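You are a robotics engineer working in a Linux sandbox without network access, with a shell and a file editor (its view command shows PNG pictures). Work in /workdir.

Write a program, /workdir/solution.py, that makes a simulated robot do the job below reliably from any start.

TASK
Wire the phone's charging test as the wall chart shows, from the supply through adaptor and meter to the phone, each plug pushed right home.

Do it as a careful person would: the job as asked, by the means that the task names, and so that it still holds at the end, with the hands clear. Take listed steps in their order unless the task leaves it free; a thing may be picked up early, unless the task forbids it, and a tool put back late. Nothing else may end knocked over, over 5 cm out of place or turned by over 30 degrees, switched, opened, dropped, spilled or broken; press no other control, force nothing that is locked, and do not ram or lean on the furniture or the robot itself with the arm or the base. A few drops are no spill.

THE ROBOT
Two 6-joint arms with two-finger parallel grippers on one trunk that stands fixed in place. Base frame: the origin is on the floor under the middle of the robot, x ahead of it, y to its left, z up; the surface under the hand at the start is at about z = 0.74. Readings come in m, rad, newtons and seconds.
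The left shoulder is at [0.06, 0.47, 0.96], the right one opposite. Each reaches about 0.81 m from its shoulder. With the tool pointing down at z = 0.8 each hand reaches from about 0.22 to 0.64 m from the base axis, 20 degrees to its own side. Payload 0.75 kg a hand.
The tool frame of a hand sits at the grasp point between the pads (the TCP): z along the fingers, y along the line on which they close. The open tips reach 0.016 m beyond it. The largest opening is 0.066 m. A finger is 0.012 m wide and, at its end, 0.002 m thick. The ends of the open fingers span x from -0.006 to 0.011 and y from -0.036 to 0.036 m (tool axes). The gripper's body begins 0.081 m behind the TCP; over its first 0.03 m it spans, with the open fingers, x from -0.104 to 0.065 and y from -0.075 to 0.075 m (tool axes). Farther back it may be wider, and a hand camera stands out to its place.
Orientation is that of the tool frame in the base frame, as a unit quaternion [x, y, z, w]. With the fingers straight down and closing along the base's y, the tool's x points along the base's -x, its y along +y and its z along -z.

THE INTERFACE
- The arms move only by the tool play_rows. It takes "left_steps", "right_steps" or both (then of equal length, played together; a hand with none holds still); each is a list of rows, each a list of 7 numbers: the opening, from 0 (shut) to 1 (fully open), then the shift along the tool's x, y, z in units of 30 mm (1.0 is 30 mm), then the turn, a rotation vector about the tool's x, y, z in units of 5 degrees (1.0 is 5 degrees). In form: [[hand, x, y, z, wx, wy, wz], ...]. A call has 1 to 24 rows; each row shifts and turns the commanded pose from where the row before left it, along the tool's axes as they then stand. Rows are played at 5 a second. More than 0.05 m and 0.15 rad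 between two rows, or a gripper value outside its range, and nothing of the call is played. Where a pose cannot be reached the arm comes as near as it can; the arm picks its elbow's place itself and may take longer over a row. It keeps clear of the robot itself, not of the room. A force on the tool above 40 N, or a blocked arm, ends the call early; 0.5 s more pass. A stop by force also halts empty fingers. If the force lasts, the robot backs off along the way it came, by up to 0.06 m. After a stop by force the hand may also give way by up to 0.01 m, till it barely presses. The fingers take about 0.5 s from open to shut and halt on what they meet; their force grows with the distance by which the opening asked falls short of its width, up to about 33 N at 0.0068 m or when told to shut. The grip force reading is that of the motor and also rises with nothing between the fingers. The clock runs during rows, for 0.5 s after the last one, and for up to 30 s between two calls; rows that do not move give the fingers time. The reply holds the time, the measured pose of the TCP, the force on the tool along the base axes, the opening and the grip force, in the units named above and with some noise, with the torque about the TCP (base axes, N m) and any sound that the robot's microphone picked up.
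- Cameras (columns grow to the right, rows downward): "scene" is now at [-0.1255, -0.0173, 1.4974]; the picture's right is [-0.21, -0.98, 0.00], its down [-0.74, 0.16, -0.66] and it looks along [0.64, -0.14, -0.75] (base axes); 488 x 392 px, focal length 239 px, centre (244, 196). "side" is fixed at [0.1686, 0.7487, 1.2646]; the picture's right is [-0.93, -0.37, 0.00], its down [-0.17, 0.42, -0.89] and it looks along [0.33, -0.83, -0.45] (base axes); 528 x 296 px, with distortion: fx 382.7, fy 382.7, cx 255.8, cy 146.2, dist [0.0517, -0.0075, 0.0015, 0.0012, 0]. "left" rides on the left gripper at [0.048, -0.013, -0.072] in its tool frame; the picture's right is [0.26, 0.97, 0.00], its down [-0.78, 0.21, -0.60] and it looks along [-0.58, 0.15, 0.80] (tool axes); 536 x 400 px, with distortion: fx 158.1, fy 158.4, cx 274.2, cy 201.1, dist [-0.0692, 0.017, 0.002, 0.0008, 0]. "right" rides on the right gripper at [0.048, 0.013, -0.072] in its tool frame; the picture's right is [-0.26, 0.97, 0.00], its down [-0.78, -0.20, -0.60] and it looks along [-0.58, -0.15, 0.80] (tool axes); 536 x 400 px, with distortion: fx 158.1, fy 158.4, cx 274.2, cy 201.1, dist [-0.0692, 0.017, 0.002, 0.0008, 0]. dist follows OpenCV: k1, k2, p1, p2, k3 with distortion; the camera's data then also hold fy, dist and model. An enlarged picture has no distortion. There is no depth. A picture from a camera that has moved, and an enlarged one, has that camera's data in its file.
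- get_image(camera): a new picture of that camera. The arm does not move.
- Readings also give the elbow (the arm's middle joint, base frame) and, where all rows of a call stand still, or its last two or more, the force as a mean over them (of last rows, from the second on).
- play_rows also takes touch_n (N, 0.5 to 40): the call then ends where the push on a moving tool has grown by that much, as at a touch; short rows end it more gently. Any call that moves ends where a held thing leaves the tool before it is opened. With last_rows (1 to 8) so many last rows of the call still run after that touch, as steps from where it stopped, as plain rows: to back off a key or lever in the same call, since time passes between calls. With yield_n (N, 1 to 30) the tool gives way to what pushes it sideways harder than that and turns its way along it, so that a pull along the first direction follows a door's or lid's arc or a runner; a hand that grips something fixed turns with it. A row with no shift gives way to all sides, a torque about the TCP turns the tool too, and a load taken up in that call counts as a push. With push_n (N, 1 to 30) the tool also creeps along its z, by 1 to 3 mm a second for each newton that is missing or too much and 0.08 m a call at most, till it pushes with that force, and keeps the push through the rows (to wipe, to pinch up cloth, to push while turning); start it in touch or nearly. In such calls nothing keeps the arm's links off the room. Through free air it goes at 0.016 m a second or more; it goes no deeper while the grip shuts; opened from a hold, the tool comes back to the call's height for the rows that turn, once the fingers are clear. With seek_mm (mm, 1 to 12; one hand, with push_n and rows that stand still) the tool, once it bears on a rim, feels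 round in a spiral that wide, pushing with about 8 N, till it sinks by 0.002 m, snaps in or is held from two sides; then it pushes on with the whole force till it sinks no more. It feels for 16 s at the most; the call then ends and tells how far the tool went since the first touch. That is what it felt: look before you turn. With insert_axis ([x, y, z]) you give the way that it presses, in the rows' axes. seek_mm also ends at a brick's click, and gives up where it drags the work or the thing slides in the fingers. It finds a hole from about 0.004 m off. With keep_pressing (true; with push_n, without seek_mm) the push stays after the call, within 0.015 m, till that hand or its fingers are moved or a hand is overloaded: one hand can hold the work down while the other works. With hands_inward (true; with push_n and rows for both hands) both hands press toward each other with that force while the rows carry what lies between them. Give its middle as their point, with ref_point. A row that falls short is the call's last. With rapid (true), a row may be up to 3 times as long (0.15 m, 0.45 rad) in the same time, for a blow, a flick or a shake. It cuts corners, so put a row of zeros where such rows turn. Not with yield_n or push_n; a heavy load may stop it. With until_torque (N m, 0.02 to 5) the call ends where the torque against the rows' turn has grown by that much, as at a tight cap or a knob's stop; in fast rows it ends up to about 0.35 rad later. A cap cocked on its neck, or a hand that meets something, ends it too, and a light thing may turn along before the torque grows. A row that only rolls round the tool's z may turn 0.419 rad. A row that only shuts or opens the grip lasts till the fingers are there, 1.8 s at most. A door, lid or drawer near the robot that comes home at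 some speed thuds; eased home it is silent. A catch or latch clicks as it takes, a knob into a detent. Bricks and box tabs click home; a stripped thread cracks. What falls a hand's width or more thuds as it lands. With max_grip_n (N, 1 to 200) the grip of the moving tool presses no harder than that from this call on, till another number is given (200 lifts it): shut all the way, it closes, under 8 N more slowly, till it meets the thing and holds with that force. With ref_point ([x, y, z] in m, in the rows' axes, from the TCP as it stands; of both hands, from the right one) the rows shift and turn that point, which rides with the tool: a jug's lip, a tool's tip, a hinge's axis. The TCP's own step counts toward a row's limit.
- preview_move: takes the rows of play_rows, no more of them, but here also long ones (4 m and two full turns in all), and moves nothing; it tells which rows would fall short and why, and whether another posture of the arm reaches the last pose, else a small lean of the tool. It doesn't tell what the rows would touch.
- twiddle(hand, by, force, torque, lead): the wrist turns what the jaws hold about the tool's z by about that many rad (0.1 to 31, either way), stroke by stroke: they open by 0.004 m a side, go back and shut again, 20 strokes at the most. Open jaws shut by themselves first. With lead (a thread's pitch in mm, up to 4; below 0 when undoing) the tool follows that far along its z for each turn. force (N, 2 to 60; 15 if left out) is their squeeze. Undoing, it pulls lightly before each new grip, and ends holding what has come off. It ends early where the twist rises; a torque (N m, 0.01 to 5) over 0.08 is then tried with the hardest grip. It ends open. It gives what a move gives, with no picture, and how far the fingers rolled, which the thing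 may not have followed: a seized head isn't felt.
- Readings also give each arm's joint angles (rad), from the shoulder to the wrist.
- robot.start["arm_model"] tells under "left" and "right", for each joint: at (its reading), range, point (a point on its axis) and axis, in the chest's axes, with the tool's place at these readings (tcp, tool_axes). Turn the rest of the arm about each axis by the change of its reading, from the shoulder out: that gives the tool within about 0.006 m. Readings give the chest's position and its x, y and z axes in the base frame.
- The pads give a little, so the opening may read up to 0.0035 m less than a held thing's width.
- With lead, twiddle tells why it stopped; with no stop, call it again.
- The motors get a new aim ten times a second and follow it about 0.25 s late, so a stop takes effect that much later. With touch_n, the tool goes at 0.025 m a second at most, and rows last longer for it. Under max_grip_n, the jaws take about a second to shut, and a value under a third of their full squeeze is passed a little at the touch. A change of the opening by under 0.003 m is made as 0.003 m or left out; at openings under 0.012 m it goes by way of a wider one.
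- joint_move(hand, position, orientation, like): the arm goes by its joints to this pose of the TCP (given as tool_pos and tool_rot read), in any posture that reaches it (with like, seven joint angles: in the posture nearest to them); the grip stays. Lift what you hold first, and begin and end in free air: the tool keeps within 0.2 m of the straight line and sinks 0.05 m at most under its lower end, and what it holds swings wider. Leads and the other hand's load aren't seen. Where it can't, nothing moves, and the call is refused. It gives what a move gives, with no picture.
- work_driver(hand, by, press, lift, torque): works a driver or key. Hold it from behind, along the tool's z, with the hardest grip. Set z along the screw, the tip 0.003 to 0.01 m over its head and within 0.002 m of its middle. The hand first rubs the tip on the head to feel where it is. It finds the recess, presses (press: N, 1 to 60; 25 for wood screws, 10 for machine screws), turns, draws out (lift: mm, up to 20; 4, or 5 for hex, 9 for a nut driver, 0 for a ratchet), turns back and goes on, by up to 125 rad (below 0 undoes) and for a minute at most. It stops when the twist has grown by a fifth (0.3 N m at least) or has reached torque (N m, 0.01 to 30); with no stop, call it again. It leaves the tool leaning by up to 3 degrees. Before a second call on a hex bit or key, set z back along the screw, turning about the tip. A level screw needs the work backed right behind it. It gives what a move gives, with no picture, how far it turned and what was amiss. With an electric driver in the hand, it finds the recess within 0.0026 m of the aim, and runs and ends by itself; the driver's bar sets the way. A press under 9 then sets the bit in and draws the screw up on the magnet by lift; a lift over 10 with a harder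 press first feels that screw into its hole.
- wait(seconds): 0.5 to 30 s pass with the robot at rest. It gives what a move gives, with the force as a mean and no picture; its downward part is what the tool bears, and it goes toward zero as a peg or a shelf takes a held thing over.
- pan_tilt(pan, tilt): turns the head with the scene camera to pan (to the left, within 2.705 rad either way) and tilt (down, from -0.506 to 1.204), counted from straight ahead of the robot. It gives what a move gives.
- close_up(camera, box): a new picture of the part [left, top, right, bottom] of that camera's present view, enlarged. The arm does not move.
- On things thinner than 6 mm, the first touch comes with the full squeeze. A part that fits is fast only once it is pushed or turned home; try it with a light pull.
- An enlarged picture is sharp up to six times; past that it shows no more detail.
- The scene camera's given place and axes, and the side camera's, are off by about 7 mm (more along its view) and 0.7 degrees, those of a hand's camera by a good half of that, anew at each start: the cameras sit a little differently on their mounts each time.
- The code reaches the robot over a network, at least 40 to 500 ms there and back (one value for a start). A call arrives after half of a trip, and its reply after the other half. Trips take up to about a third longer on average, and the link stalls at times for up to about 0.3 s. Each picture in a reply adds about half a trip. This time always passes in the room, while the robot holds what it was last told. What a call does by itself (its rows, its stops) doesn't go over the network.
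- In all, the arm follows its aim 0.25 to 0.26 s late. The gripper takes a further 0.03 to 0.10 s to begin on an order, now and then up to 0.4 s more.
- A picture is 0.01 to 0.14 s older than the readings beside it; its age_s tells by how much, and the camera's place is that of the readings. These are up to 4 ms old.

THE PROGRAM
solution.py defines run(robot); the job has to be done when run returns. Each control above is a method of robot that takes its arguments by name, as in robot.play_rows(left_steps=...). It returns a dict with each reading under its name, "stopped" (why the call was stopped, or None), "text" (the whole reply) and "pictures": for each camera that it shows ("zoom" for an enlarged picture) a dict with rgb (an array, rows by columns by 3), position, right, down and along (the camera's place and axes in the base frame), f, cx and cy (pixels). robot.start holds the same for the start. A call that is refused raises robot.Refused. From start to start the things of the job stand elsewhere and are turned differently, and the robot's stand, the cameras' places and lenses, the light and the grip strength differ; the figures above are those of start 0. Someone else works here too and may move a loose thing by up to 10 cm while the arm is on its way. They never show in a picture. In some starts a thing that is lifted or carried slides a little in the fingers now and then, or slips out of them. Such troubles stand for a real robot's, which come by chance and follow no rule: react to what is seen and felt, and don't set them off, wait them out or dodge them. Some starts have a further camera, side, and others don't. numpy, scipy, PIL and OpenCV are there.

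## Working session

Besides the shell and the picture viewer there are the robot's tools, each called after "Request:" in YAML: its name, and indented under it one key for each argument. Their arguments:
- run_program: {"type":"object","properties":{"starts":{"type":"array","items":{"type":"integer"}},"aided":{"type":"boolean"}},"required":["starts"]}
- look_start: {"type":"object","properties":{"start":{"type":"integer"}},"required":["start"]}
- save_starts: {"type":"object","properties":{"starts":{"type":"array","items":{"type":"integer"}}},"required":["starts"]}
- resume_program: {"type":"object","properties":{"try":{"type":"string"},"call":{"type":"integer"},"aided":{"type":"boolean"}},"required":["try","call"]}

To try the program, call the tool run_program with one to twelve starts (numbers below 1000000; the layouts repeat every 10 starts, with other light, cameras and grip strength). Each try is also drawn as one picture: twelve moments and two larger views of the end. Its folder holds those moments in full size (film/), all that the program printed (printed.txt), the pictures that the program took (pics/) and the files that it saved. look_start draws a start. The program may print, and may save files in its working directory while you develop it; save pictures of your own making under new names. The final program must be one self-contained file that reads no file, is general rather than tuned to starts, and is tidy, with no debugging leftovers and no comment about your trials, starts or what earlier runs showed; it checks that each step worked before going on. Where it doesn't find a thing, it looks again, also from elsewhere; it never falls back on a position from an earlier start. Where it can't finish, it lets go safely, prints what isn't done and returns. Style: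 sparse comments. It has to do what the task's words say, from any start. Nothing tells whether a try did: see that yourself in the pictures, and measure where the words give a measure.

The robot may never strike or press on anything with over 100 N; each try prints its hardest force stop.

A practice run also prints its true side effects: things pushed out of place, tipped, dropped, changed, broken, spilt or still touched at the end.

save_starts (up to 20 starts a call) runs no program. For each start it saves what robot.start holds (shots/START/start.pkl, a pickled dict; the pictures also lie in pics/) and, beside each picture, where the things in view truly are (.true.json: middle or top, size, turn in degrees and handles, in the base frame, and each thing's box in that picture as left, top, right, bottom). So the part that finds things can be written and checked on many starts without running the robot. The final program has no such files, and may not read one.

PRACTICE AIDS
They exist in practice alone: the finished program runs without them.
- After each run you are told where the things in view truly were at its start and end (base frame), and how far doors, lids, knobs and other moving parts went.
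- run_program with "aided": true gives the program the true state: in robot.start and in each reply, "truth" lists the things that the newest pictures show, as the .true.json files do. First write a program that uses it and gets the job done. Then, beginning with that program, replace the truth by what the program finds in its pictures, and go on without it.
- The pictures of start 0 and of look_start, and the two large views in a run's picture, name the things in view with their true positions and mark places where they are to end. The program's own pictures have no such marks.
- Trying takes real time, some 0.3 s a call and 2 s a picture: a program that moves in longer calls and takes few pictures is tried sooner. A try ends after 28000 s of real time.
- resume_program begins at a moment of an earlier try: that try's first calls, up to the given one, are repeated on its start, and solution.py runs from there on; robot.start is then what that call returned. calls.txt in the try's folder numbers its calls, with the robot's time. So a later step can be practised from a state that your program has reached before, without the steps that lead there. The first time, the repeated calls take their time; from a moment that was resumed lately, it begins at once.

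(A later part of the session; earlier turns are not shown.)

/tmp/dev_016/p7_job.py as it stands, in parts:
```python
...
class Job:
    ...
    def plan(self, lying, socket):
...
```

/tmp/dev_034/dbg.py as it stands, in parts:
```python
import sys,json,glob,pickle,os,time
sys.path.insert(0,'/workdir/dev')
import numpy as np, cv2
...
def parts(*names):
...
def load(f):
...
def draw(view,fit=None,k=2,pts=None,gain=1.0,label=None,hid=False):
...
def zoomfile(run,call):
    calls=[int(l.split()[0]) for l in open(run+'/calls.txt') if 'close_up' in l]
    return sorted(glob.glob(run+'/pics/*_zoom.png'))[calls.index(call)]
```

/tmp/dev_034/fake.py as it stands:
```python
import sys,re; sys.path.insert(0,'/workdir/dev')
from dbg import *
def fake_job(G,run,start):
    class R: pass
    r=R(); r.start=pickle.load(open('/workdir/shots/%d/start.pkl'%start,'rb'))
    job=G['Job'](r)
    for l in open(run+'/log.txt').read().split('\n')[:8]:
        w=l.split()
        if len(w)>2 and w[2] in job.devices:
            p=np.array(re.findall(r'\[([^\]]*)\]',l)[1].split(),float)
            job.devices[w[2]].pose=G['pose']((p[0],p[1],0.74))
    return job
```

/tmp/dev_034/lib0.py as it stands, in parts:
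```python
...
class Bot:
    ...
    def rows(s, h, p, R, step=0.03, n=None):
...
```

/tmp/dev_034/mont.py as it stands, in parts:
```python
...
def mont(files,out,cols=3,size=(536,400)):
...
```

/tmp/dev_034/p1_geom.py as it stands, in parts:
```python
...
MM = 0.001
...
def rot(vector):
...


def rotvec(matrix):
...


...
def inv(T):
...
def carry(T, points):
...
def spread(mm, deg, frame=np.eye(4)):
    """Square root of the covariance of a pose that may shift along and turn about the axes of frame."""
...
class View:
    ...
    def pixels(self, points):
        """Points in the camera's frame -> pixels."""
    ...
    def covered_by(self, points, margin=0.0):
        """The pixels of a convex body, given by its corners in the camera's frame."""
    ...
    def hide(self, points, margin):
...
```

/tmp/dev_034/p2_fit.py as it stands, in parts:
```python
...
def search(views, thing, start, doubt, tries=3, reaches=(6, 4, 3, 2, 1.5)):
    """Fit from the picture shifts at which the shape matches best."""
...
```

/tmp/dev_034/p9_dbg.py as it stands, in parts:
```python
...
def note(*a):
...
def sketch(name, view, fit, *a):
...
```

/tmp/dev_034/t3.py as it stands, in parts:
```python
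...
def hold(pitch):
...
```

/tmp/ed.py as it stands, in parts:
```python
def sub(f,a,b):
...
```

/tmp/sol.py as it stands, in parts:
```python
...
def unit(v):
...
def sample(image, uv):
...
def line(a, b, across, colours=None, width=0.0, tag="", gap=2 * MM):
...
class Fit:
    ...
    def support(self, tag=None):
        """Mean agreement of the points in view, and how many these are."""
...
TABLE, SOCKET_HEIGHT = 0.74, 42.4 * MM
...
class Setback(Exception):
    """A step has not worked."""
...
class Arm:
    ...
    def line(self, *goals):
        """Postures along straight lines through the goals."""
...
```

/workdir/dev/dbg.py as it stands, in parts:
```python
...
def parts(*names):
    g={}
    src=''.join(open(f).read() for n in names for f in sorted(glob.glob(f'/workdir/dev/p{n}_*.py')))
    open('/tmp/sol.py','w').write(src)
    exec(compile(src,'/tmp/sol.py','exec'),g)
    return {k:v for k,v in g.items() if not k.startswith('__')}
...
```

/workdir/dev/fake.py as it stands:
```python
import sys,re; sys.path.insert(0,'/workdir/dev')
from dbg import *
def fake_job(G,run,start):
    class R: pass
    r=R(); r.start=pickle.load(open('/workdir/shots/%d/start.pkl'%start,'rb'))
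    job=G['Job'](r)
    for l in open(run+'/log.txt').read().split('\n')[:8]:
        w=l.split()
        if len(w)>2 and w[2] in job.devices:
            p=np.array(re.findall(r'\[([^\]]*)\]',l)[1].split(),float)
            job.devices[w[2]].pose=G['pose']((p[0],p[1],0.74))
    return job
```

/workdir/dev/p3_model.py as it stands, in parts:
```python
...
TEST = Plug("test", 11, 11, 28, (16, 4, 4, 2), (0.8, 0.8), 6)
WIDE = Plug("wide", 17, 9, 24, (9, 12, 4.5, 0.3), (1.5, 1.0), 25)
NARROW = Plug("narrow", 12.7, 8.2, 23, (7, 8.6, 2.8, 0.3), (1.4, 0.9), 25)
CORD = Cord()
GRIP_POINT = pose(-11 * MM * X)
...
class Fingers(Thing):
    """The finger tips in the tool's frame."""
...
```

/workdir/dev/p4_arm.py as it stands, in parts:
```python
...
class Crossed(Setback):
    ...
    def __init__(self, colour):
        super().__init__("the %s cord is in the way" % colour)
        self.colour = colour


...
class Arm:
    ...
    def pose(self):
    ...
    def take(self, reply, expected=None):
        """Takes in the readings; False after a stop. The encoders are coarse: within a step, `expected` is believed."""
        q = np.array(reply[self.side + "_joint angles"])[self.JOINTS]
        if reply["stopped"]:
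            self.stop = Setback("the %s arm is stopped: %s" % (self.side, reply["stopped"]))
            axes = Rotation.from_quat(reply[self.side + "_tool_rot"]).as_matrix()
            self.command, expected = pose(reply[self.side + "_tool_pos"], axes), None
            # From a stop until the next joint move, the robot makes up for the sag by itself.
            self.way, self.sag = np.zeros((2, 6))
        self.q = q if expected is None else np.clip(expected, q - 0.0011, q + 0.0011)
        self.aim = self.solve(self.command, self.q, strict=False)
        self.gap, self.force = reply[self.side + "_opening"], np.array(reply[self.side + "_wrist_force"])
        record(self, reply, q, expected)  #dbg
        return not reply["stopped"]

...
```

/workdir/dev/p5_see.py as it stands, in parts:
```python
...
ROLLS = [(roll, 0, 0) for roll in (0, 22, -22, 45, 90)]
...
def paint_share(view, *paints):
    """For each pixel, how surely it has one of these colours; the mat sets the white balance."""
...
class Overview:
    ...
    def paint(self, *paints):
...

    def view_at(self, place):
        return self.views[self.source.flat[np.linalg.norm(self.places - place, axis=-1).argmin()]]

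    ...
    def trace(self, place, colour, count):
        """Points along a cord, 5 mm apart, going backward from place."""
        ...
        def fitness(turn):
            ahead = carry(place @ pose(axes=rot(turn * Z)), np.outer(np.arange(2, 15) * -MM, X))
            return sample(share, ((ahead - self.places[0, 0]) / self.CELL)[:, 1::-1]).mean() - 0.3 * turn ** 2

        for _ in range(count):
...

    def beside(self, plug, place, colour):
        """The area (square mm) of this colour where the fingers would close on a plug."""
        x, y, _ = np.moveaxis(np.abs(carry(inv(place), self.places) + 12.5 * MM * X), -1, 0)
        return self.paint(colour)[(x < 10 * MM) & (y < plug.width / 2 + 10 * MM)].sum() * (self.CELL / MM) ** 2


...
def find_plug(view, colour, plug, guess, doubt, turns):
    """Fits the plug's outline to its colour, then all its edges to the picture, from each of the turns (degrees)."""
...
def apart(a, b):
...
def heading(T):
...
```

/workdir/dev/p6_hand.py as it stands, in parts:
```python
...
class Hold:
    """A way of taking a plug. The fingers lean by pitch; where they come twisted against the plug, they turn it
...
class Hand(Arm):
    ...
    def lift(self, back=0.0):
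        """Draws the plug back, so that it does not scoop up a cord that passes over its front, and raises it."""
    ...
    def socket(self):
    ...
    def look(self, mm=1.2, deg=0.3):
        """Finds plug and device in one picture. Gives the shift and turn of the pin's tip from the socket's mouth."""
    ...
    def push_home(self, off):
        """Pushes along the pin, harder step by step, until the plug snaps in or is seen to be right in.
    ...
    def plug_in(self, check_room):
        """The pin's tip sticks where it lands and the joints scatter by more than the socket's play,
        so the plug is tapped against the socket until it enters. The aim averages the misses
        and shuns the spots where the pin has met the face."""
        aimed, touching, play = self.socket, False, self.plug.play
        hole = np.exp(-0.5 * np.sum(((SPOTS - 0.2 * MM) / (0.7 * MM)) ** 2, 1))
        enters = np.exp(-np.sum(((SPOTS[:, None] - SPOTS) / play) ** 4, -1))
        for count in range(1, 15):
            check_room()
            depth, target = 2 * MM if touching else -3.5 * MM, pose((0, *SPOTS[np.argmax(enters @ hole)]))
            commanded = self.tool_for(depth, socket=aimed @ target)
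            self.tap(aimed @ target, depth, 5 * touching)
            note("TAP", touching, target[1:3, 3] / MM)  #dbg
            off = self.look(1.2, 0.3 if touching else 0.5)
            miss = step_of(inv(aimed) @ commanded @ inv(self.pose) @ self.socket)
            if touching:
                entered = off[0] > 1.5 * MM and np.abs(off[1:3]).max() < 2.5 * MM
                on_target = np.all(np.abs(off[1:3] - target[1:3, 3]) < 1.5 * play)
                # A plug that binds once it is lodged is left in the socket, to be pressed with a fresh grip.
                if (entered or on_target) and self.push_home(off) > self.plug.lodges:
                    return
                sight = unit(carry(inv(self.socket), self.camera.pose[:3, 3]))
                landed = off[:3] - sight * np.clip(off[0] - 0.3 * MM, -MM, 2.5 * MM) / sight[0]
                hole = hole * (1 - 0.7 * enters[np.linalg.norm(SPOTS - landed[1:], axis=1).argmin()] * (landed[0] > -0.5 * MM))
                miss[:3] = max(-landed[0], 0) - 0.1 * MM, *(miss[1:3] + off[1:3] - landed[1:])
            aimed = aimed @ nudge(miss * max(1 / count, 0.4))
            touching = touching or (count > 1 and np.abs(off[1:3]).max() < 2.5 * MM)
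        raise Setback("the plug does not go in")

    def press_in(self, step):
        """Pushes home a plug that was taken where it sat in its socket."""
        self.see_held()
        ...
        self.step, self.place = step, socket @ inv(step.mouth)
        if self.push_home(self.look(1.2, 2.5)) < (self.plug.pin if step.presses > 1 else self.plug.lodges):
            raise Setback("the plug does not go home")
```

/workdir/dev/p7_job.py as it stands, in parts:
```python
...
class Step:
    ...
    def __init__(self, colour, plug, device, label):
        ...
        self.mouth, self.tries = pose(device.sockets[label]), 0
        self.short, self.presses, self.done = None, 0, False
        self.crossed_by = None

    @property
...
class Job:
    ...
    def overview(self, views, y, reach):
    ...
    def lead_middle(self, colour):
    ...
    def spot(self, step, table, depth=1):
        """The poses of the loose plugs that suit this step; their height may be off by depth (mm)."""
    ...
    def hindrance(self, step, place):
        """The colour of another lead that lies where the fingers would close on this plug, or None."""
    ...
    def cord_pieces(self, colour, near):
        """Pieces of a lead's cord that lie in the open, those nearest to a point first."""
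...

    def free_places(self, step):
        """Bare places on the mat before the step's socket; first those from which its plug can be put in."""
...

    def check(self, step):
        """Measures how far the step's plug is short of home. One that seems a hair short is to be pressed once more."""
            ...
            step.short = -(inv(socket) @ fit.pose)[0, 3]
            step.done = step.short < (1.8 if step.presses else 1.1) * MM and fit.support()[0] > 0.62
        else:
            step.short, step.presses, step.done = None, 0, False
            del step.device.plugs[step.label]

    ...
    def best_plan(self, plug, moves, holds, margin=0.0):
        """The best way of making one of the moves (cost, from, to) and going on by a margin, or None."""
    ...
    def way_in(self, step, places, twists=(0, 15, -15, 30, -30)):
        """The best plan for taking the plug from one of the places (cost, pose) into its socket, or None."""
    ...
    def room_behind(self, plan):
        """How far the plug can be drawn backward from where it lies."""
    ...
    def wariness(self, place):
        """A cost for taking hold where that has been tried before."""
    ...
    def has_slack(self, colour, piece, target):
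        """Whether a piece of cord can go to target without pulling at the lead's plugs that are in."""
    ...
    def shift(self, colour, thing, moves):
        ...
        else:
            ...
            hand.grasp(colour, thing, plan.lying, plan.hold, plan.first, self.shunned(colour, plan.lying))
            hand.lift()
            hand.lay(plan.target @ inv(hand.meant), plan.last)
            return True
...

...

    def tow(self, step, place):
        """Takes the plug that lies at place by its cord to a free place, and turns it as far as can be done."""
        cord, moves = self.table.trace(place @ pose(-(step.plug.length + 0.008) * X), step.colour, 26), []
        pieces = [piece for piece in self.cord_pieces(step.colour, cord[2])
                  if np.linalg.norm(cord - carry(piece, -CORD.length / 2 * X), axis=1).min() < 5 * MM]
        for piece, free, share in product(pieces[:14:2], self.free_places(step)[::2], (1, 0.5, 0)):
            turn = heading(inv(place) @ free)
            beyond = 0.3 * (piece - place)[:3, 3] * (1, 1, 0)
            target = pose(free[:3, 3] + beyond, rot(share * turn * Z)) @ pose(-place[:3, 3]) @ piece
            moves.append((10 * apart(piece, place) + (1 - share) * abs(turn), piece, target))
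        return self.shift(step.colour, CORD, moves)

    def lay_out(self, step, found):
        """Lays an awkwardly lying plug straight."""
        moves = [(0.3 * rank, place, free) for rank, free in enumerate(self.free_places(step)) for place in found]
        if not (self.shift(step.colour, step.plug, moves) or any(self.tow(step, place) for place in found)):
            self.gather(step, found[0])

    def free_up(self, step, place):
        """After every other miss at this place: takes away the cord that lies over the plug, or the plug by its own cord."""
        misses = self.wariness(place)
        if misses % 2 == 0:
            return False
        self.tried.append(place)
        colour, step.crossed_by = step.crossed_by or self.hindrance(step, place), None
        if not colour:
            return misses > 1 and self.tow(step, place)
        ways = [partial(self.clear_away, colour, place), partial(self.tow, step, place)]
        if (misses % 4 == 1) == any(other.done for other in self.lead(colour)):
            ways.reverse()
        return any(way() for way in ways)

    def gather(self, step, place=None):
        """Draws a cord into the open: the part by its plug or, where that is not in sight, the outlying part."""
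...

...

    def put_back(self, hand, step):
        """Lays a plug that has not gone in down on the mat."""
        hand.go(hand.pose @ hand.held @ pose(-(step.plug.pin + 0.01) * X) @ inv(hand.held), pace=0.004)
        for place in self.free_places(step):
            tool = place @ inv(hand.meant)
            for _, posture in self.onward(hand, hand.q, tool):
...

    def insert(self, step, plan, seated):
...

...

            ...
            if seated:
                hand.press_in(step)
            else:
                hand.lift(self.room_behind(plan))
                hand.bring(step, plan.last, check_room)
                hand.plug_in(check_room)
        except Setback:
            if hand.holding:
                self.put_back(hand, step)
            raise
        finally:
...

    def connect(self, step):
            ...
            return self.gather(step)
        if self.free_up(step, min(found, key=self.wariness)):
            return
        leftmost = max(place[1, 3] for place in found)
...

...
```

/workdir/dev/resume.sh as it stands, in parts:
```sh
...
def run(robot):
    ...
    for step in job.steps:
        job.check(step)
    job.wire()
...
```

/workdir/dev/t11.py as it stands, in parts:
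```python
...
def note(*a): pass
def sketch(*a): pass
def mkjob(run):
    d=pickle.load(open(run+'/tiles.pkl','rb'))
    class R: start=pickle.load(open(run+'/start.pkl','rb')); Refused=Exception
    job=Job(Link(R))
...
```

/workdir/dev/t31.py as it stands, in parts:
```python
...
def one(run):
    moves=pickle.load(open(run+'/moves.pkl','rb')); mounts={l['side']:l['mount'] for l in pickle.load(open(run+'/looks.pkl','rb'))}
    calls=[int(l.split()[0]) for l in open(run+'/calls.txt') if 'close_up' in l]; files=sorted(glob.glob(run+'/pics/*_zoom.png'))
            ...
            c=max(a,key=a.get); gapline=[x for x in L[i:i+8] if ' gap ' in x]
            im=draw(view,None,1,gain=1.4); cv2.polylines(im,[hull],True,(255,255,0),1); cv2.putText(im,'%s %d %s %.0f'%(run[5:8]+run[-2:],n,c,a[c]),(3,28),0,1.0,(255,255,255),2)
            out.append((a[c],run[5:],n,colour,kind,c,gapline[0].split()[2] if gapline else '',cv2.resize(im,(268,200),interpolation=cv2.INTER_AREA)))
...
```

View /tmp/m.png

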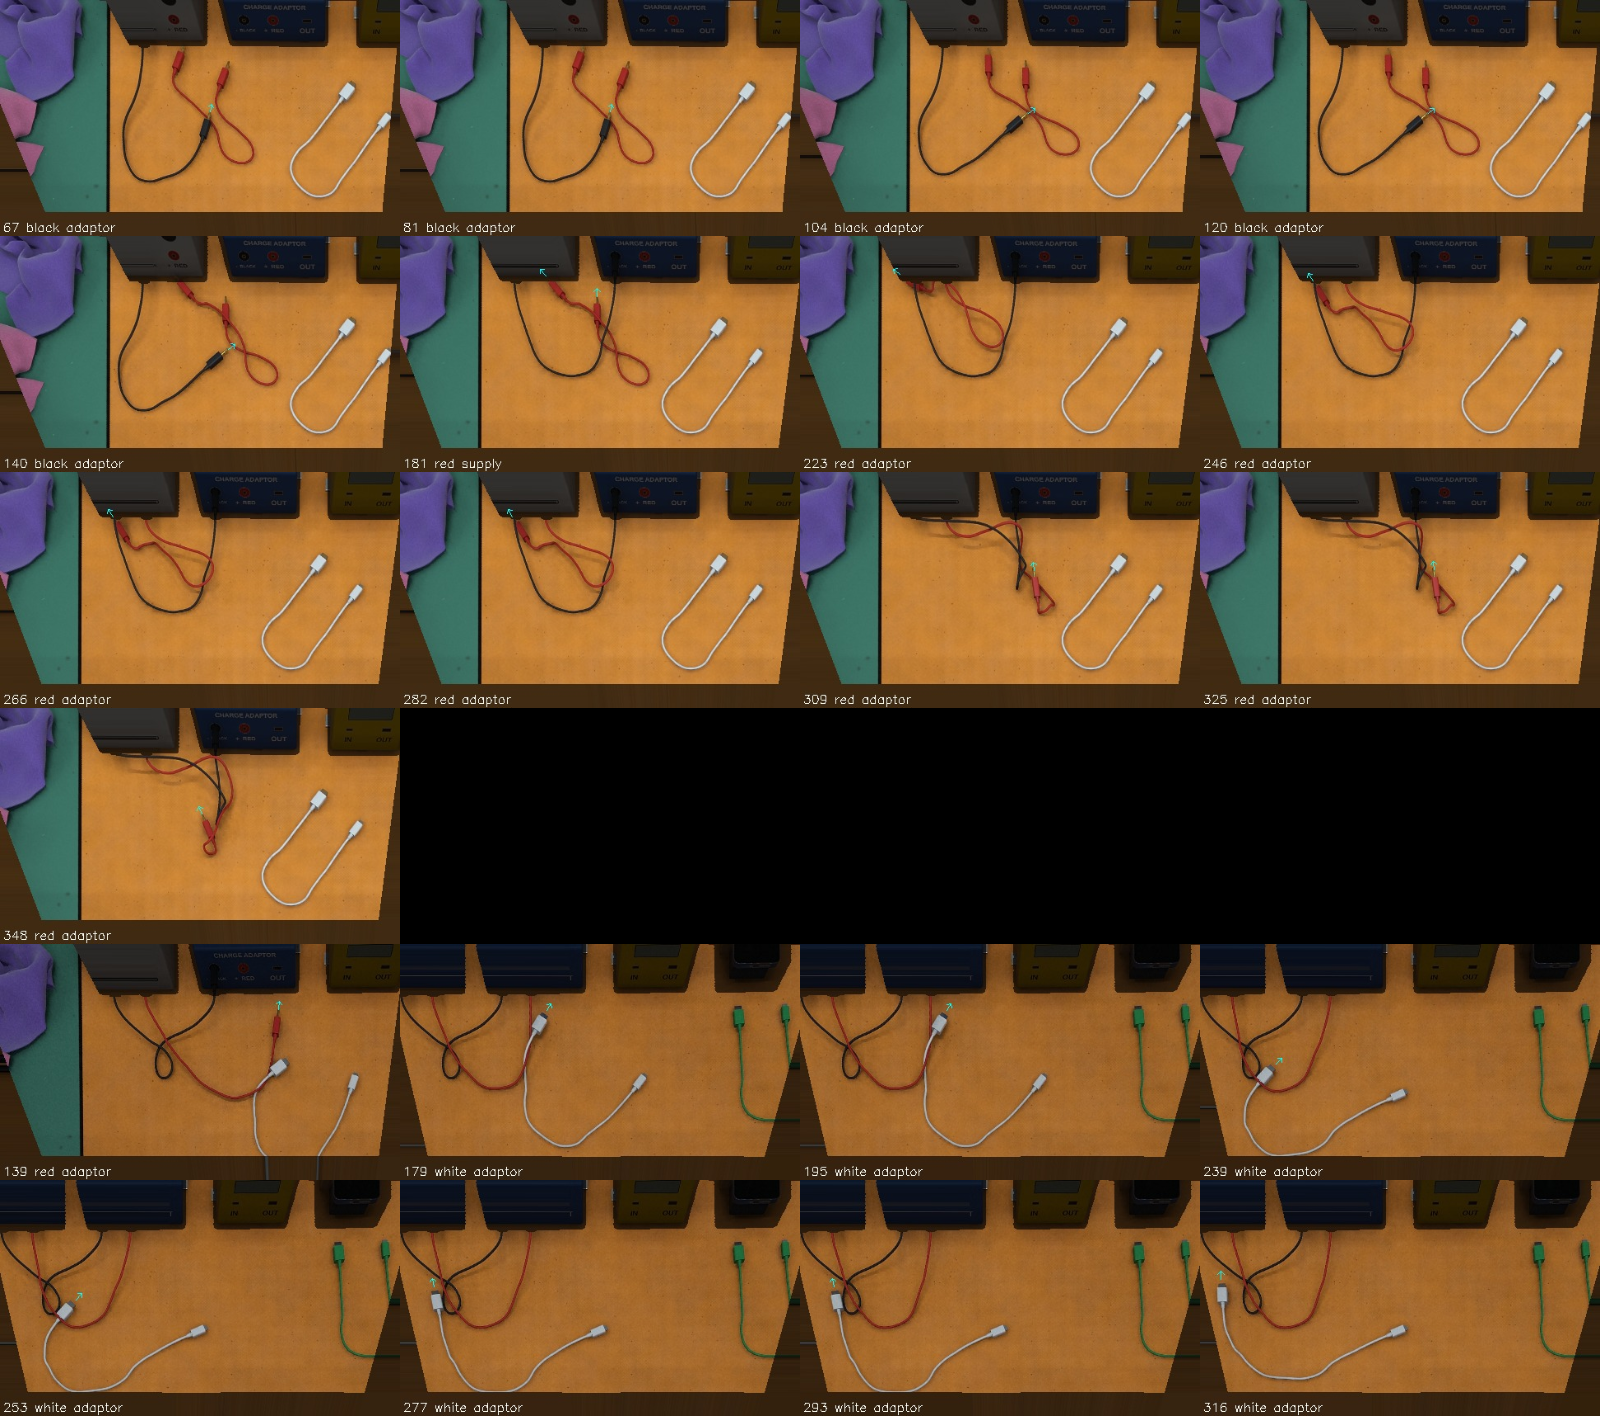

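```bash
cd /workdir; cat > /tmp/cr.py <<'EOF'
import sys,re; sys.path.insert(0,'/workdir/dev')
from dbg import *
ims=[]
for run in sorted(sum([glob.glob(x) for x in sys.argv[1:]],[])):
    L=open(run+'/log.txt').read().split('\n'); last=None; seen=set()
    for i,l in enumerate(L):
        if '=====' in l: key=l.split('=====')[1]
        m=re.search(r'#(\d+) sight',l)
        if m: last=int(m.group(1))
        if ' clear ' in l: area=l.split()[-1]
        if 'in the way' in l and key not in seen:
            seen.add(key)
            im=cv2.imread(run+'/s%03d_sight.jpg'%last); cv2.putText(im,'%s %s %s'%(run[5:8]+run[14:],l.split()[0],area),(3,28),0,1.0,(255,255,255),2); ims.append(im)
print(len(ims)); mont(ims[:30],'/tmp/m.png',6,(268,200))
EOF
python3 /tmp/cr.py 'runs/037*' 'runs/034*'
```

```text
25
```

View /tmp/m.png

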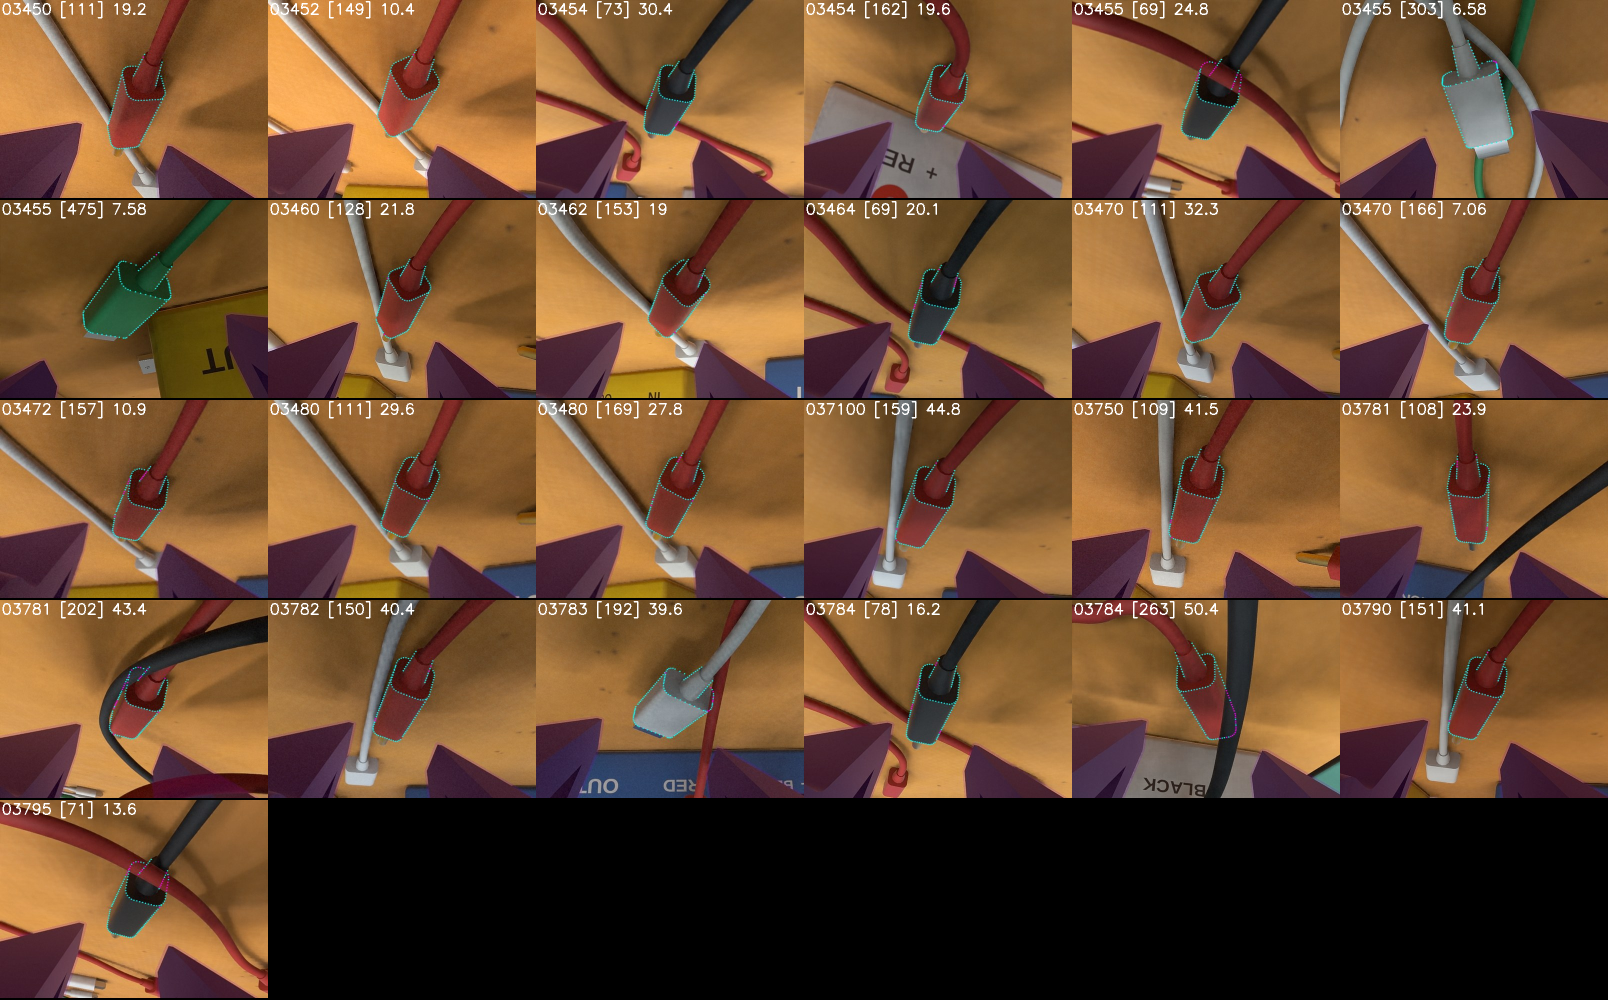

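```bash
cd /workdir; cat > dev/t33.py <<'EOF'
import sys,re; sys.path.insert(0,'/workdir/dev')
from dbg import *
G=parts(1,2,3,4,5,6,7); globals().update(G)
K=dict(test=TEST,wide=WIDE,narr=NARROW,cord=CORD)
ims=[]
for run in sorted(sum([glob.glob(x) for x in sys.argv[1:]],[])):
    moves=pickle.load(open(run+'/moves.pkl','rb')); mounts={l['side']:l['mount'] for l in pickle.load(open(run+'/looks.pkl','rb'))}
    calls=[int(l.split()[0]) for l in open(run+'/calls.txt') if 'close_up' in l]; files=sorted(glob.glob(run+'/pics/*_zoom.png'))
    L=open(run+'/log.txt').read().split('\n'); seen=set()
    for i,l in enumerate(L):
        if '=====' in l and 'check' not in l: key=l.split('=====')[1]; colour,kind=l.split()[2:4]
        if ' plan ' in l: plan=l.split()[3]
        if 'in the way' in l and key not in seen and '/' in plan:
            seen.add(key); c=l.split()[3]; plug=K[kind[:4]]
            n=int(l[1:l.index(']')]); n=max(k for k in calls if k<n); mv=[m for m in moves if m['n']<n][-1]
            mount=mounts[mv['side']]; T=pose(mv['tool_pos'],Rotation.from_quat(mv['tool_rot']).as_matrix())
            view=View(load(files[calls.index(n)])); gap=float(mv['opening']); view.pose=T@mount
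            for body in Fingers(gap).bodies: view.hide(carry(inv(mount),body),0.006)
            pitch,twist=map(float,plan.split('/')); hold=Hold(0,pitch,twist)
            guess=T@hold.taken@pose(-0.015*Z)
            fit=find_plug(view,colour,plug,inv(view.pose)@guess,spread(3,(7,6,8),GRIP_POINT),ROLLS); seenp=view.pose@fit.pose
            lying=pose(seenp[:3,3],rot(rotvec(inv(guess)@seenp)[2]*guess[:3,2])@guess[:3,:3])
            painted=cv2.erode(np.uint8(paint_share(view,c)>0.7),np.ones((5,5),np.uint8)); body=view.covered_by(carry(inv(view.pose)@lying,plug.body.corners))
            out=[]; im=draw(view,None,1,gain=1.4)
            for back,room in ((0,8),(0,4),(6,8),(6,4),(11,8),(11,4)):
                g=gap-2*(8-room)*MM
                tips=list(product((-3*MM,11*MM),(-g/2-MM,g/2+MM),(8*MM,17*MM)))
                corners=carry(inv(view.pose)@lying@pose((-back*MM,0,0.0))@inv(hold.taken),tips)
                zone=view.covered_by(corners)>body
                out.append(painted[zone].sum()*(corners[:,2].mean()/view.f[0]/MM)**2)
                if (back,room) in ((0,8),(11,4)): cv2.polylines(im,[cv2.convexHull(np.round(view.pixels(corners)).astype(np.int32))],True,(255,255,0) if back else (0,255,0),1)
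            print(run[5:],n,colour,c,plan,np.round(out)); ims.append(im)
mont(ims[:24],'/tmp/m.png',6,(268,200))
EOF
python3 dev/t33.py 'runs/037*' 'runs/034*'
```

```text
034_start50 107 red white 35/0 [18.  8. 16.  7. 15.  6.]
034_start52 145 red white 45/0 [13.  6. 12.  5. 11.  4.]
034_start54 69 black red 40/0 [30. 16. 26. 15. 13.  5.]
034_start54 158 red white 45/0 [25. 14.  5.  1.  0.  0.]
034_start55 65 black red 45/0 [ 4.  0. 30. 15. 51. 32.]
034_start60 124 red white 35/0 [19. 12. 25. 11. 27. 10.]
034_start62 149 red white 45/0 [14.  6. 11.  4. 10.  4.]
034_start64 65 black red 40/0 [34. 19. 29. 17. 17.  8.]
034_start70 107 red white 40/0 [27. 14. 27. 11. 24.  9.]
034_start70 162 red white 35/0 [10.  6.  4.  0.  1.  0.]
034_start72 153 red white 45/0 [14.  7.  8.  1.  1.  0.]
034_start80 107 red white 40/0 [18.  9. 11.  3.  6.  0.]
034_start80 165 red white 40/0 [18.  9. 12.  4.  6.  0.]
037_start100 155 red white 40/0 [43. 42. 43. 38. 43. 32.]
037_start50 105 red white 40/0 [41. 40. 42. 39. 43. 36.]
037_start81 104 red black 40/-15 [21.  1.  7.  0.  1.  0.]
037_start81 198 red black 50/0 [41. 41. 39. 38. 33. 33.]
037_start82 146 red white 40/0 [40. 40. 39. 39. 40. 39.]
037_start83 188 white red 40/15 [40. 39. 38. 39. 38. 38.]
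037_start84 74 black red 40/0 [38. 20. 25. 14. 18.  9.]
037_start84 259 red black 40/-30 [52. 53. 62. 62. 72. 73.]
037_start90 147 red white 40/0 [40. 39. 40. 34. 41. 28.]
037_start95 67 black red 45/0 [ 1.  0. 29. 13. 49. 32.]
```

View /tmp/m.png

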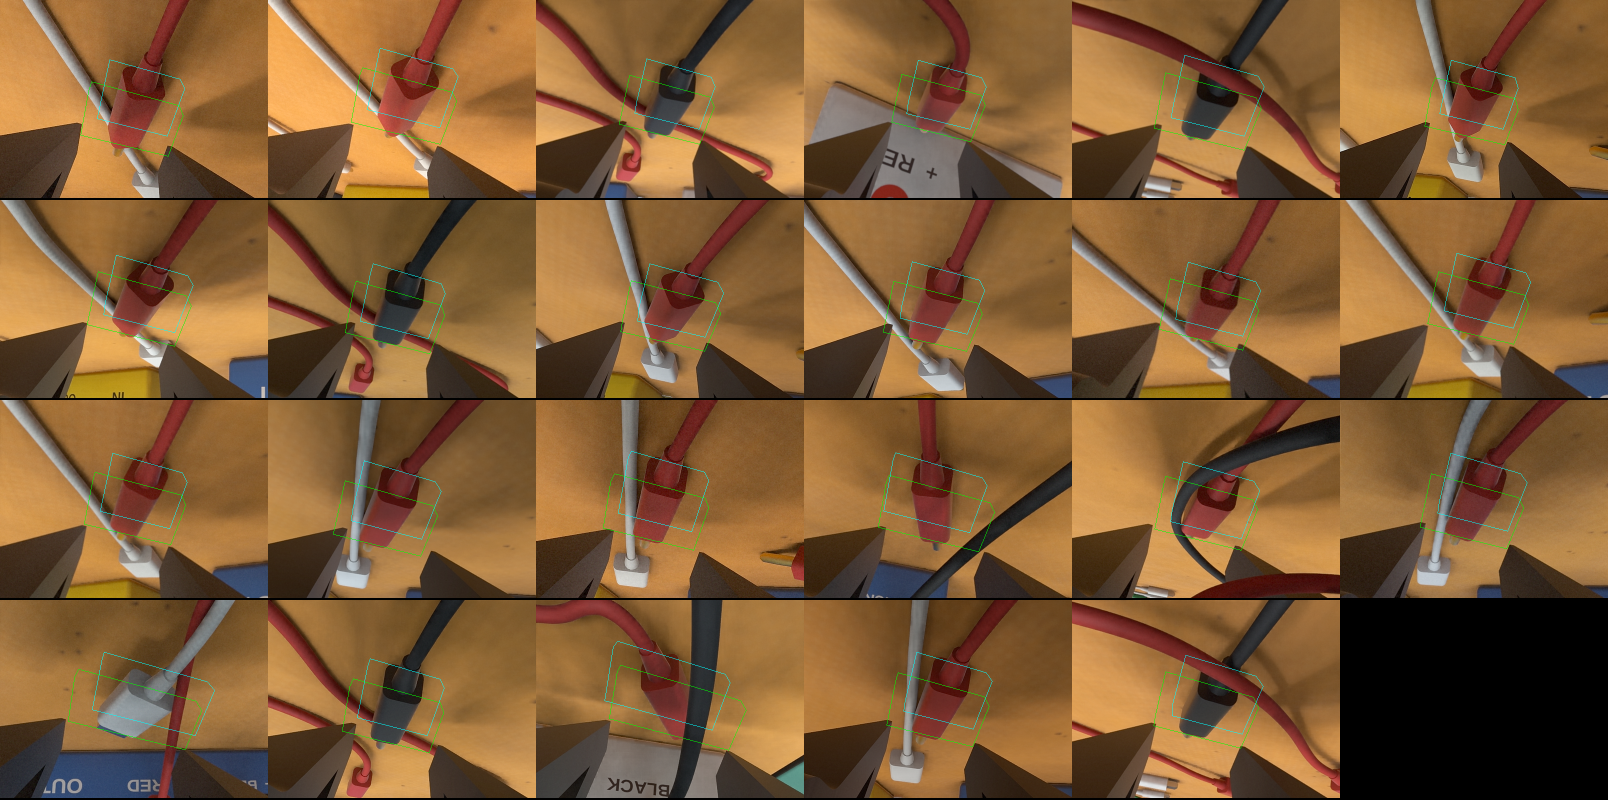

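```bash
cd /workdir; cat > /tmp/f2.py <<'EOF'
import sys; sys.path.insert(0,'/workdir/dev')
from fake import *
from multiprocessing import Pool
G=parts(1,2,3,4,5,6,7); globals().update(G)
def one(a):
    run,st=a; job=fake_job(G,run,st); out=[]
    for k in (0,3,4,5,6,7):
        step=job.steps[k]; step.tries=1; s=step.socket[:3,3]; rows=[]
        for x in (s[0]-0.06,s[0]-0.08,0.33,0.30):
            row=[job.way_in(step,[(0,pose((x,s[1]+dy,0.7445)))],[0]) for dy in (0.12,0.09,-0.09,-0.12)]
            rows.append(''.join((p.hand.side[0] if p.cost<1.5 else p.hand.side[0].upper()) if p else '-' for p in row))
        out.append('%d %s (%.2f %.2f) '%(st,step.device.name[:3]+step.label,s[0],s[1])+' '.join(rows))
    return out
with Pool(2) as p:
    for o in p.map(one,[('runs/037_start90',0),('runs/037_start81',1),('runs/037_start82',2),('runs/037_start86',6),('runs/037_start85',5)],1): print(*o,sep='\n')
EOF
time python3 /tmp/f2.py
```

```text
0 sup- (0.48 0.23) llll llll llll ----
0 ada+ (0.47 0.03) llrr lllr llRr ----
0 adaOUT (0.47 -0.03) lrrr lrrr LRrr ----
0 metIN (0.47 -0.14) rrrr rrrr rrrr ----
0 metOUT (0.47 -0.20) rrrr rrrr rrrr ----
0 phoIN (0.47 -0.34) rrrr rrrr rrrr ----
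1 sup- (0.54 0.20) llll llll llll ----
1 ada+ (0.54 -0.01) LLrr LLrr LLRr ----
1 adaOUT (0.54 -0.07) -rrr Rrrr Rrrr ----
1 metIN (0.53 -0.18) rrrr rrrr rrrr ----
1 metOUT (0.53 -0.24) rrrr rrrr rrrr ----
1 phoIN (0.53 -0.38) rrrr rrrr rrrr ----
2 sup- (0.53 0.39) llll llll llll ----
2 ada+ (0.52 0.18) llll llll llll ----
2 adaOUT (0.52 0.12) llll llll llll ----
2 metIN (0.52 0.01) llRR llRR llRR ----
2 metOUT (0.52 -0.05) -rrr -rrr Rrrr ----
2 phoIN (0.52 -0.19) rrrr rrrr rrrr ----
6 sup- (0.49 0.34) llll llll llll ----
6 ada+ (0.49 0.13) llll llll llll ----
6 adaOUT (0.49 0.07) llll llll llll ----
6 metIN (0.49 -0.04) Lrrr Rrrr Rrrr ----
6 metOUT (0.49 -0.10) rrrr rrrr rrrr ----
6 phoIN (0.49 -0.24) rrrr rrrr rrrr ----
5 sup- (0.54 0.29) llll llll llll ----
5 ada+ (0.54 0.08) lll- llll lllL ----
5 adaOUT (0.54 0.02) ll-- ll-- llLL ----
5 metIN (0.54 -0.09) rrrr rrrr rrrr ----
5 metOUT (0.54 -0.15) rrrr rrrr rrrr ----
5 phoIN (0.54 -0.29) rrrr rrrr rrrr ----
real	0m20.424s
user	0m34.472s
sys	0m0.236s
```

```bash
cd /workdir; python3 - <<'EOF'
exec(open('/tmp/ed.py').read())
s=open('dev/p7_job.py').read()
a=s.index('    def free_places('); b=s.index('    def check(self')
s=s[:a]+'''    def free_places(self, step, place):
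        """Bare places (cost, pose) for the plug that lies at place, the best first: near to it, before its socket,
        and not beyond the cord of a lead that is in."""
        table, (face, abreast, _) = self.table, step.socket[:3, 3]
        spots = table.places[::7, ::7].reshape(-1, 3)
        x, y, _ = spots.T
        ways = spots - place[:3, 3]
        far = np.linalg.norm(ways[:, :2], axis=1)
        hanging = table.paint(*{other.colour for other in self.steps if other.done} - {step.colour})
        crossed = table.read(hanging, place[:3, 3] + ways[:, None] * np.linspace(0.3, 1, 50)[:, None]).max(1)
        astray = np.maximum([0.34 - x, x + 0.07 - face, np.abs(y - abreast) - 0.06], 0).T @ (100, 100, 20)
        costs = 60 * table.read(table.clutter(step.colour, place), spots - 0.012 * X) + 12 * far + 5 * (far < 0.025) + 2 * crossed + astray
        frees = []
        for k in np.argsort(costs):
            free = pose((x[k], y[k], TABLE + step.plug.height / 2), step.socket[:3, :3])
            if len(frees) < 6 and all(apart(free, other) > 0.025 for _, other in frees):
                frees.append((costs[k] - costs.min() + 3 * (not self.way_in(step, [(0, free)], [0])), free))
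        return sorted(frees, key=lambda free: free[0])

'''+s[b:]
a=s.index('    def tow('); b=s.index('    def gather(')
s=s[:a]+'''    def tow(self, step, place):
        """Takes the plug that lies at place by its cord to a free place. Held from afar, it neither turns nor goes sideways well."""
        cord, moves = self.table.trace(place @ pose(-(step.plug.length + 0.008) * X), step.colour, 26), []
        pieces = [piece for piece in self.cord_pieces(step.colour, cord[2])
                  if np.linalg.norm(cord - carry(piece, -CORD.length / 2 * X), axis=1).min() < 5 * MM]
        for piece, (cost, free), share in product(pieces[:14:2], self.free_places(step, place), (1, 0.5, 0)):
            reach, turn = carry(piece, -CORD.length / 2 * X) - place[:3, 3], heading(inv(place) @ free)
            slack = np.clip(np.linalg.norm(reach) / 0.04 - 1.4, 0, 1)
            way = (free - place)[:3, 3]
            lag = np.linalg.norm(way) - max(way @ unit(reach), 0)
            target = pose(free[:3, 3], rot(share * turn * Z)) @ pose(-place[:3, 3]) @ piece
            moves.append((cost + 8 * np.linalg.norm(reach) + 40 * slack * lag + abs(turn) * (0.3 + share * (2 * slack - 0.3)), piece, target))
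        return self.shift(step.colour, CORD, moves)

    def lay_out(self, step, found):
        """Lays an awkwardly lying plug straight."""
        moves = [(cost, place, free) for place in found for cost, free in self.free_places(step, place)]
        if not (self.shift(step.colour, step.plug, moves) or any(self.tow(step, place) for place in found)):
            self.gather(step, found[0])

    def free_up(self, step, place):
        """After every other miss at this place: takes the plug away by its cord, or takes away the cord that hinders."""
        misses = self.wariness(place)
        if misses % 2 == 0:
            return False
        self.tried.append(place)
        colour, step.crossed_by = step.crossed_by or self.hindrance(step, place), None
        if not colour:
            return misses > 1 and self.tow(step, place)
        ways = [partial(self.tow, step, place), partial(self.clear_away, colour, place)]
        return any(way() for way in ways[::1 if misses % 4 == 1 else -1])

'''+s[b:]
open('dev/p7_job.py','w').write(s)
sub('p7_job.py','''        if self.free_up(step, min(found, key=self.wariness)):
''','''        if any(self.free_up(step, place) for place in found):
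''')
sub('p7_job.py','''            hand.lift()
''','''            hand.lift(0 if thing is CORD else self.room_behind(plan))
''')
sub('p7_job.py','''    def put_back(self, hand, step):
        """Lays a plug that has not gone in down on the mat."""
''','''    def put_back(self, hand, step, origin):
        """Lays a plug that has not gone in down on the mat."""
''')
sub('p7_job.py','''        for place in self.free_places(step):
''','''        for _, place in self.free_places(step, origin):
''')
sub('p7_job.py','''                self.put_back(hand, step)
''','''                self.put_back(hand, step, plan.lying)
''')
sub('p5_see.py','''    def view_at(self, place):
''','''    def cells(self, points):
        return ((points - self.places[0, 0]) / self.CELL)[..., 1::-1]

    def read(self, image, points):
        return sample(image, self.cells(points))

    def view_at(self, place):
''')
sub('p5_see.py','''            return sample(share, ((ahead - self.places[0, 0]) / self.CELL)[:, 1::-1]).mean() - 0.3 * turn ** 2
''','''            return self.read(share, ahead).mean() - 0.3 * turn ** 2
''')
sub('p5_see.py','''    def beside(self, plug''','''    def clutter(self, colour, place):
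        """How much lies round each spot, apart from the plug at place and the first length of its cord."""
        track = np.vstack([carry(place, 0.012 * X), self.trace(place @ pose(-0.03 * X), colour, 12)])
        own = cv2.polylines(np.zeros(self.seen.shape, np.uint8), [np.int32(self.cells(track))], False, 1, 18)
        others = self.paint(*{"black", "red", "white", "green"} - {colour})
        return cv2.GaussianBlur(np.float32(np.where(own, others > 0.7, self.paint("mat") < 0.5)), (0, 0), 10)

    def beside(self, plug''')
# A: home must be felt or seen from the hand
sub('p6_hand.py','''                if (entered or on_target) and self.push_home(off) > self.plug.lodges:
                    return
''','''                depth = self.push_home(off) if entered or on_target else 0
                if depth > self.plug.lodges:
                    return depth == self.plug.pin
''')
sub('p6_hand.py','''        and shuns the spots where the pin has met the face."""''','''        and shuns the spots where the pin has met the face. Tells whether the plug has gone home."""''')
sub('p6_hand.py','''        if self.push_home(self.look(1.2, 2.5)) < (self.plug.pin if step.presses > 1 else self.plug.lodges):
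            raise Setback("the plug does not go home")
''','''        depth = self.push_home(self.look(1.2, 2.5))
        if depth < (self.plug.pin if step.presses > 1 else self.plug.lodges):
            raise Setback("the plug does not go home")
        return depth == self.plug.pin
''')
sub('p7_job.py','''                hand.press_in(step)
''','''                step.pushed = hand.press_in(step)
''')
sub('p7_job.py','''                hand.plug_in(check_room)
''','''                step.pushed = hand.plug_in(check_room)
''')
sub('p7_job.py','''        self.short, self.presses, self.done = None, 0, False
        self.crossed_by = None
''','''        self.short, self.presses, self.pushed, self.done = None, 0, False, False
        self.crossed_by = None
''')
sub('p7_job.py','''            step.done = step.short < (1.8 if step.presses else 1.1) * MM and fit.support()[0] > 0.62
        else:
            step.short, step.presses, step.done = None, 0, False
''','''            step.done = step.pushed and step.short < (1.8 if step.presses else 1.1) * MM and fit.support()[0] > 0.62
        else:
            step.short, step.presses, step.pushed, step.done = None, 0, False, False
''')
EOF
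sed -i 's/        job.check(step)$/        step.pushed = True; job.check(step)/' dev/resume.sh
cat > dev/t34.py <<'EOF'
import sys,re; sys.path.insert(0,'/workdir/dev')
from fake import *
from multiprocessing import Pool
G=parts(1,2,3,4,5,6,7); G['sketch']=G['note']=G['picture']=lambda *a:None
src=open('/tmp/sol.py').read(); exec(compile(src+'\ndef sketch(*a): pass\ndef note(*a): pass\n','/tmp/sol.py','exec'),G); globals().update({k:v for k,v in G.items() if not k.startswith('__')})
def one(a):
    run,n,key=a; st=int(run.split('start')[1])%10
    job=fake_job(G,run,st)
    k=[i for i,s in enumerate(job.steps) if ' %s %s %s %s'%(s.colour,s.plug.kind,s.device.name,s.label)==key][0]
    for s in job.steps[:k]: s.done=True; s.short=0
    step=job.steps[k]; step.tries=1
    views=[View(load(zoomfile(run,n+j))) for j in (1,2)]
    y=job.lead_middle(step.colour)[1]; job.table=ov=job.overview(views,y,0.34)
    found=job.spot(step,ov,3)
    im=np.zeros(ov.source.shape+(3,),np.uint8)
    for j,(v,uv) in enumerate(zip(ov.views,ov.pixels)): im[ov.source==j]=sample(v.rgb,uv)[ov.source==j]
    im=np.ascontiguousarray(np.where(ov.seen[...,None],im,im//3)[::-1,::-1,::-1])
    def px(p):
        ij=(np.asarray(p)[:2]-ov.places[0,0,:2])/ov.CELL; return int(round(ov.source.shape[1]-1-ij[1])),int(round(ov.source.shape[0]-1-ij[0]))
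    def shift(colour,thing,moves):
        holds=[Hold(abs(p)/80,p,0,f) for p in (0,20,-20,35) for f in (0,180)]
        plan=job.best_plan(thing,[m for m in moves if job.has_slack(colour,*m[1:])],holds)
        if plan:
            cv2.arrowedLine(im,px(carry(plan.lying,-0.011*X)),px(carry(plan.target,-0.011*X)),(255,0,0),2)
            T=plan.target@inv(plan.lying)@place; cv2.line(im,px(carry(T,0.01*X)),px(carry(T,-0.028*X)),(255,0,255),3)
    job.shift=shift
    if found:
        place=max(found,key=lambda p:max(ov.beside(step.plug,p,c) for c in ('black','red','white','green') if c!=step.colour))
        for r,(c,f) in enumerate(job.free_places(step,place)): cv2.putText(im,'%.1f'%c,tuple(np.add(px(f[:3,3]),(-9,4)).tolist()),0,0.33,(255,255,255) if r else (0,255,0),1)
        job.tow(step,place)
    cv2.putText(im,'%s %d %s'%(run[5:8]+run[14:],n,key),(3,280),0,0.5,(255,255,255))
    c=px(found[0][:3,3])[0] if found else 200; c=min(max(c-200,0),im.shape[1]-400)
    cv2.putText(im,'%s %d'%(run[5:8]+run[14:],n),(c+3,15),0,0.5,(255,255,255))
    return im[:,c:c+400]
jobs=[]
for run in sorted(sum([glob.glob(x) for x in sys.argv[1:]],[])):
    L=open(run+'/log.txt').read().split('\n'); got=0
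    for i,l in enumerate(L):
        if '=====' in l and 'check' not in l: key=l.split('=====')[1]; n=int(l[1:l.index(']')])
        if 'in the way' in l and got<2: jobs.append((run,n,key)); got+=1
with Pool(2) as p: R=p.map(one,jobs[:20],1)
mont(R,'/tmp/m.png',4,(400,286))
EOF
time python3 dev/t34.py 'runs/037*' 'runs/034_start5[245]' 'runs/034_start70'
```

```text
real	1m2.252s
user	1m51.710s
sys	0m1.265s
```

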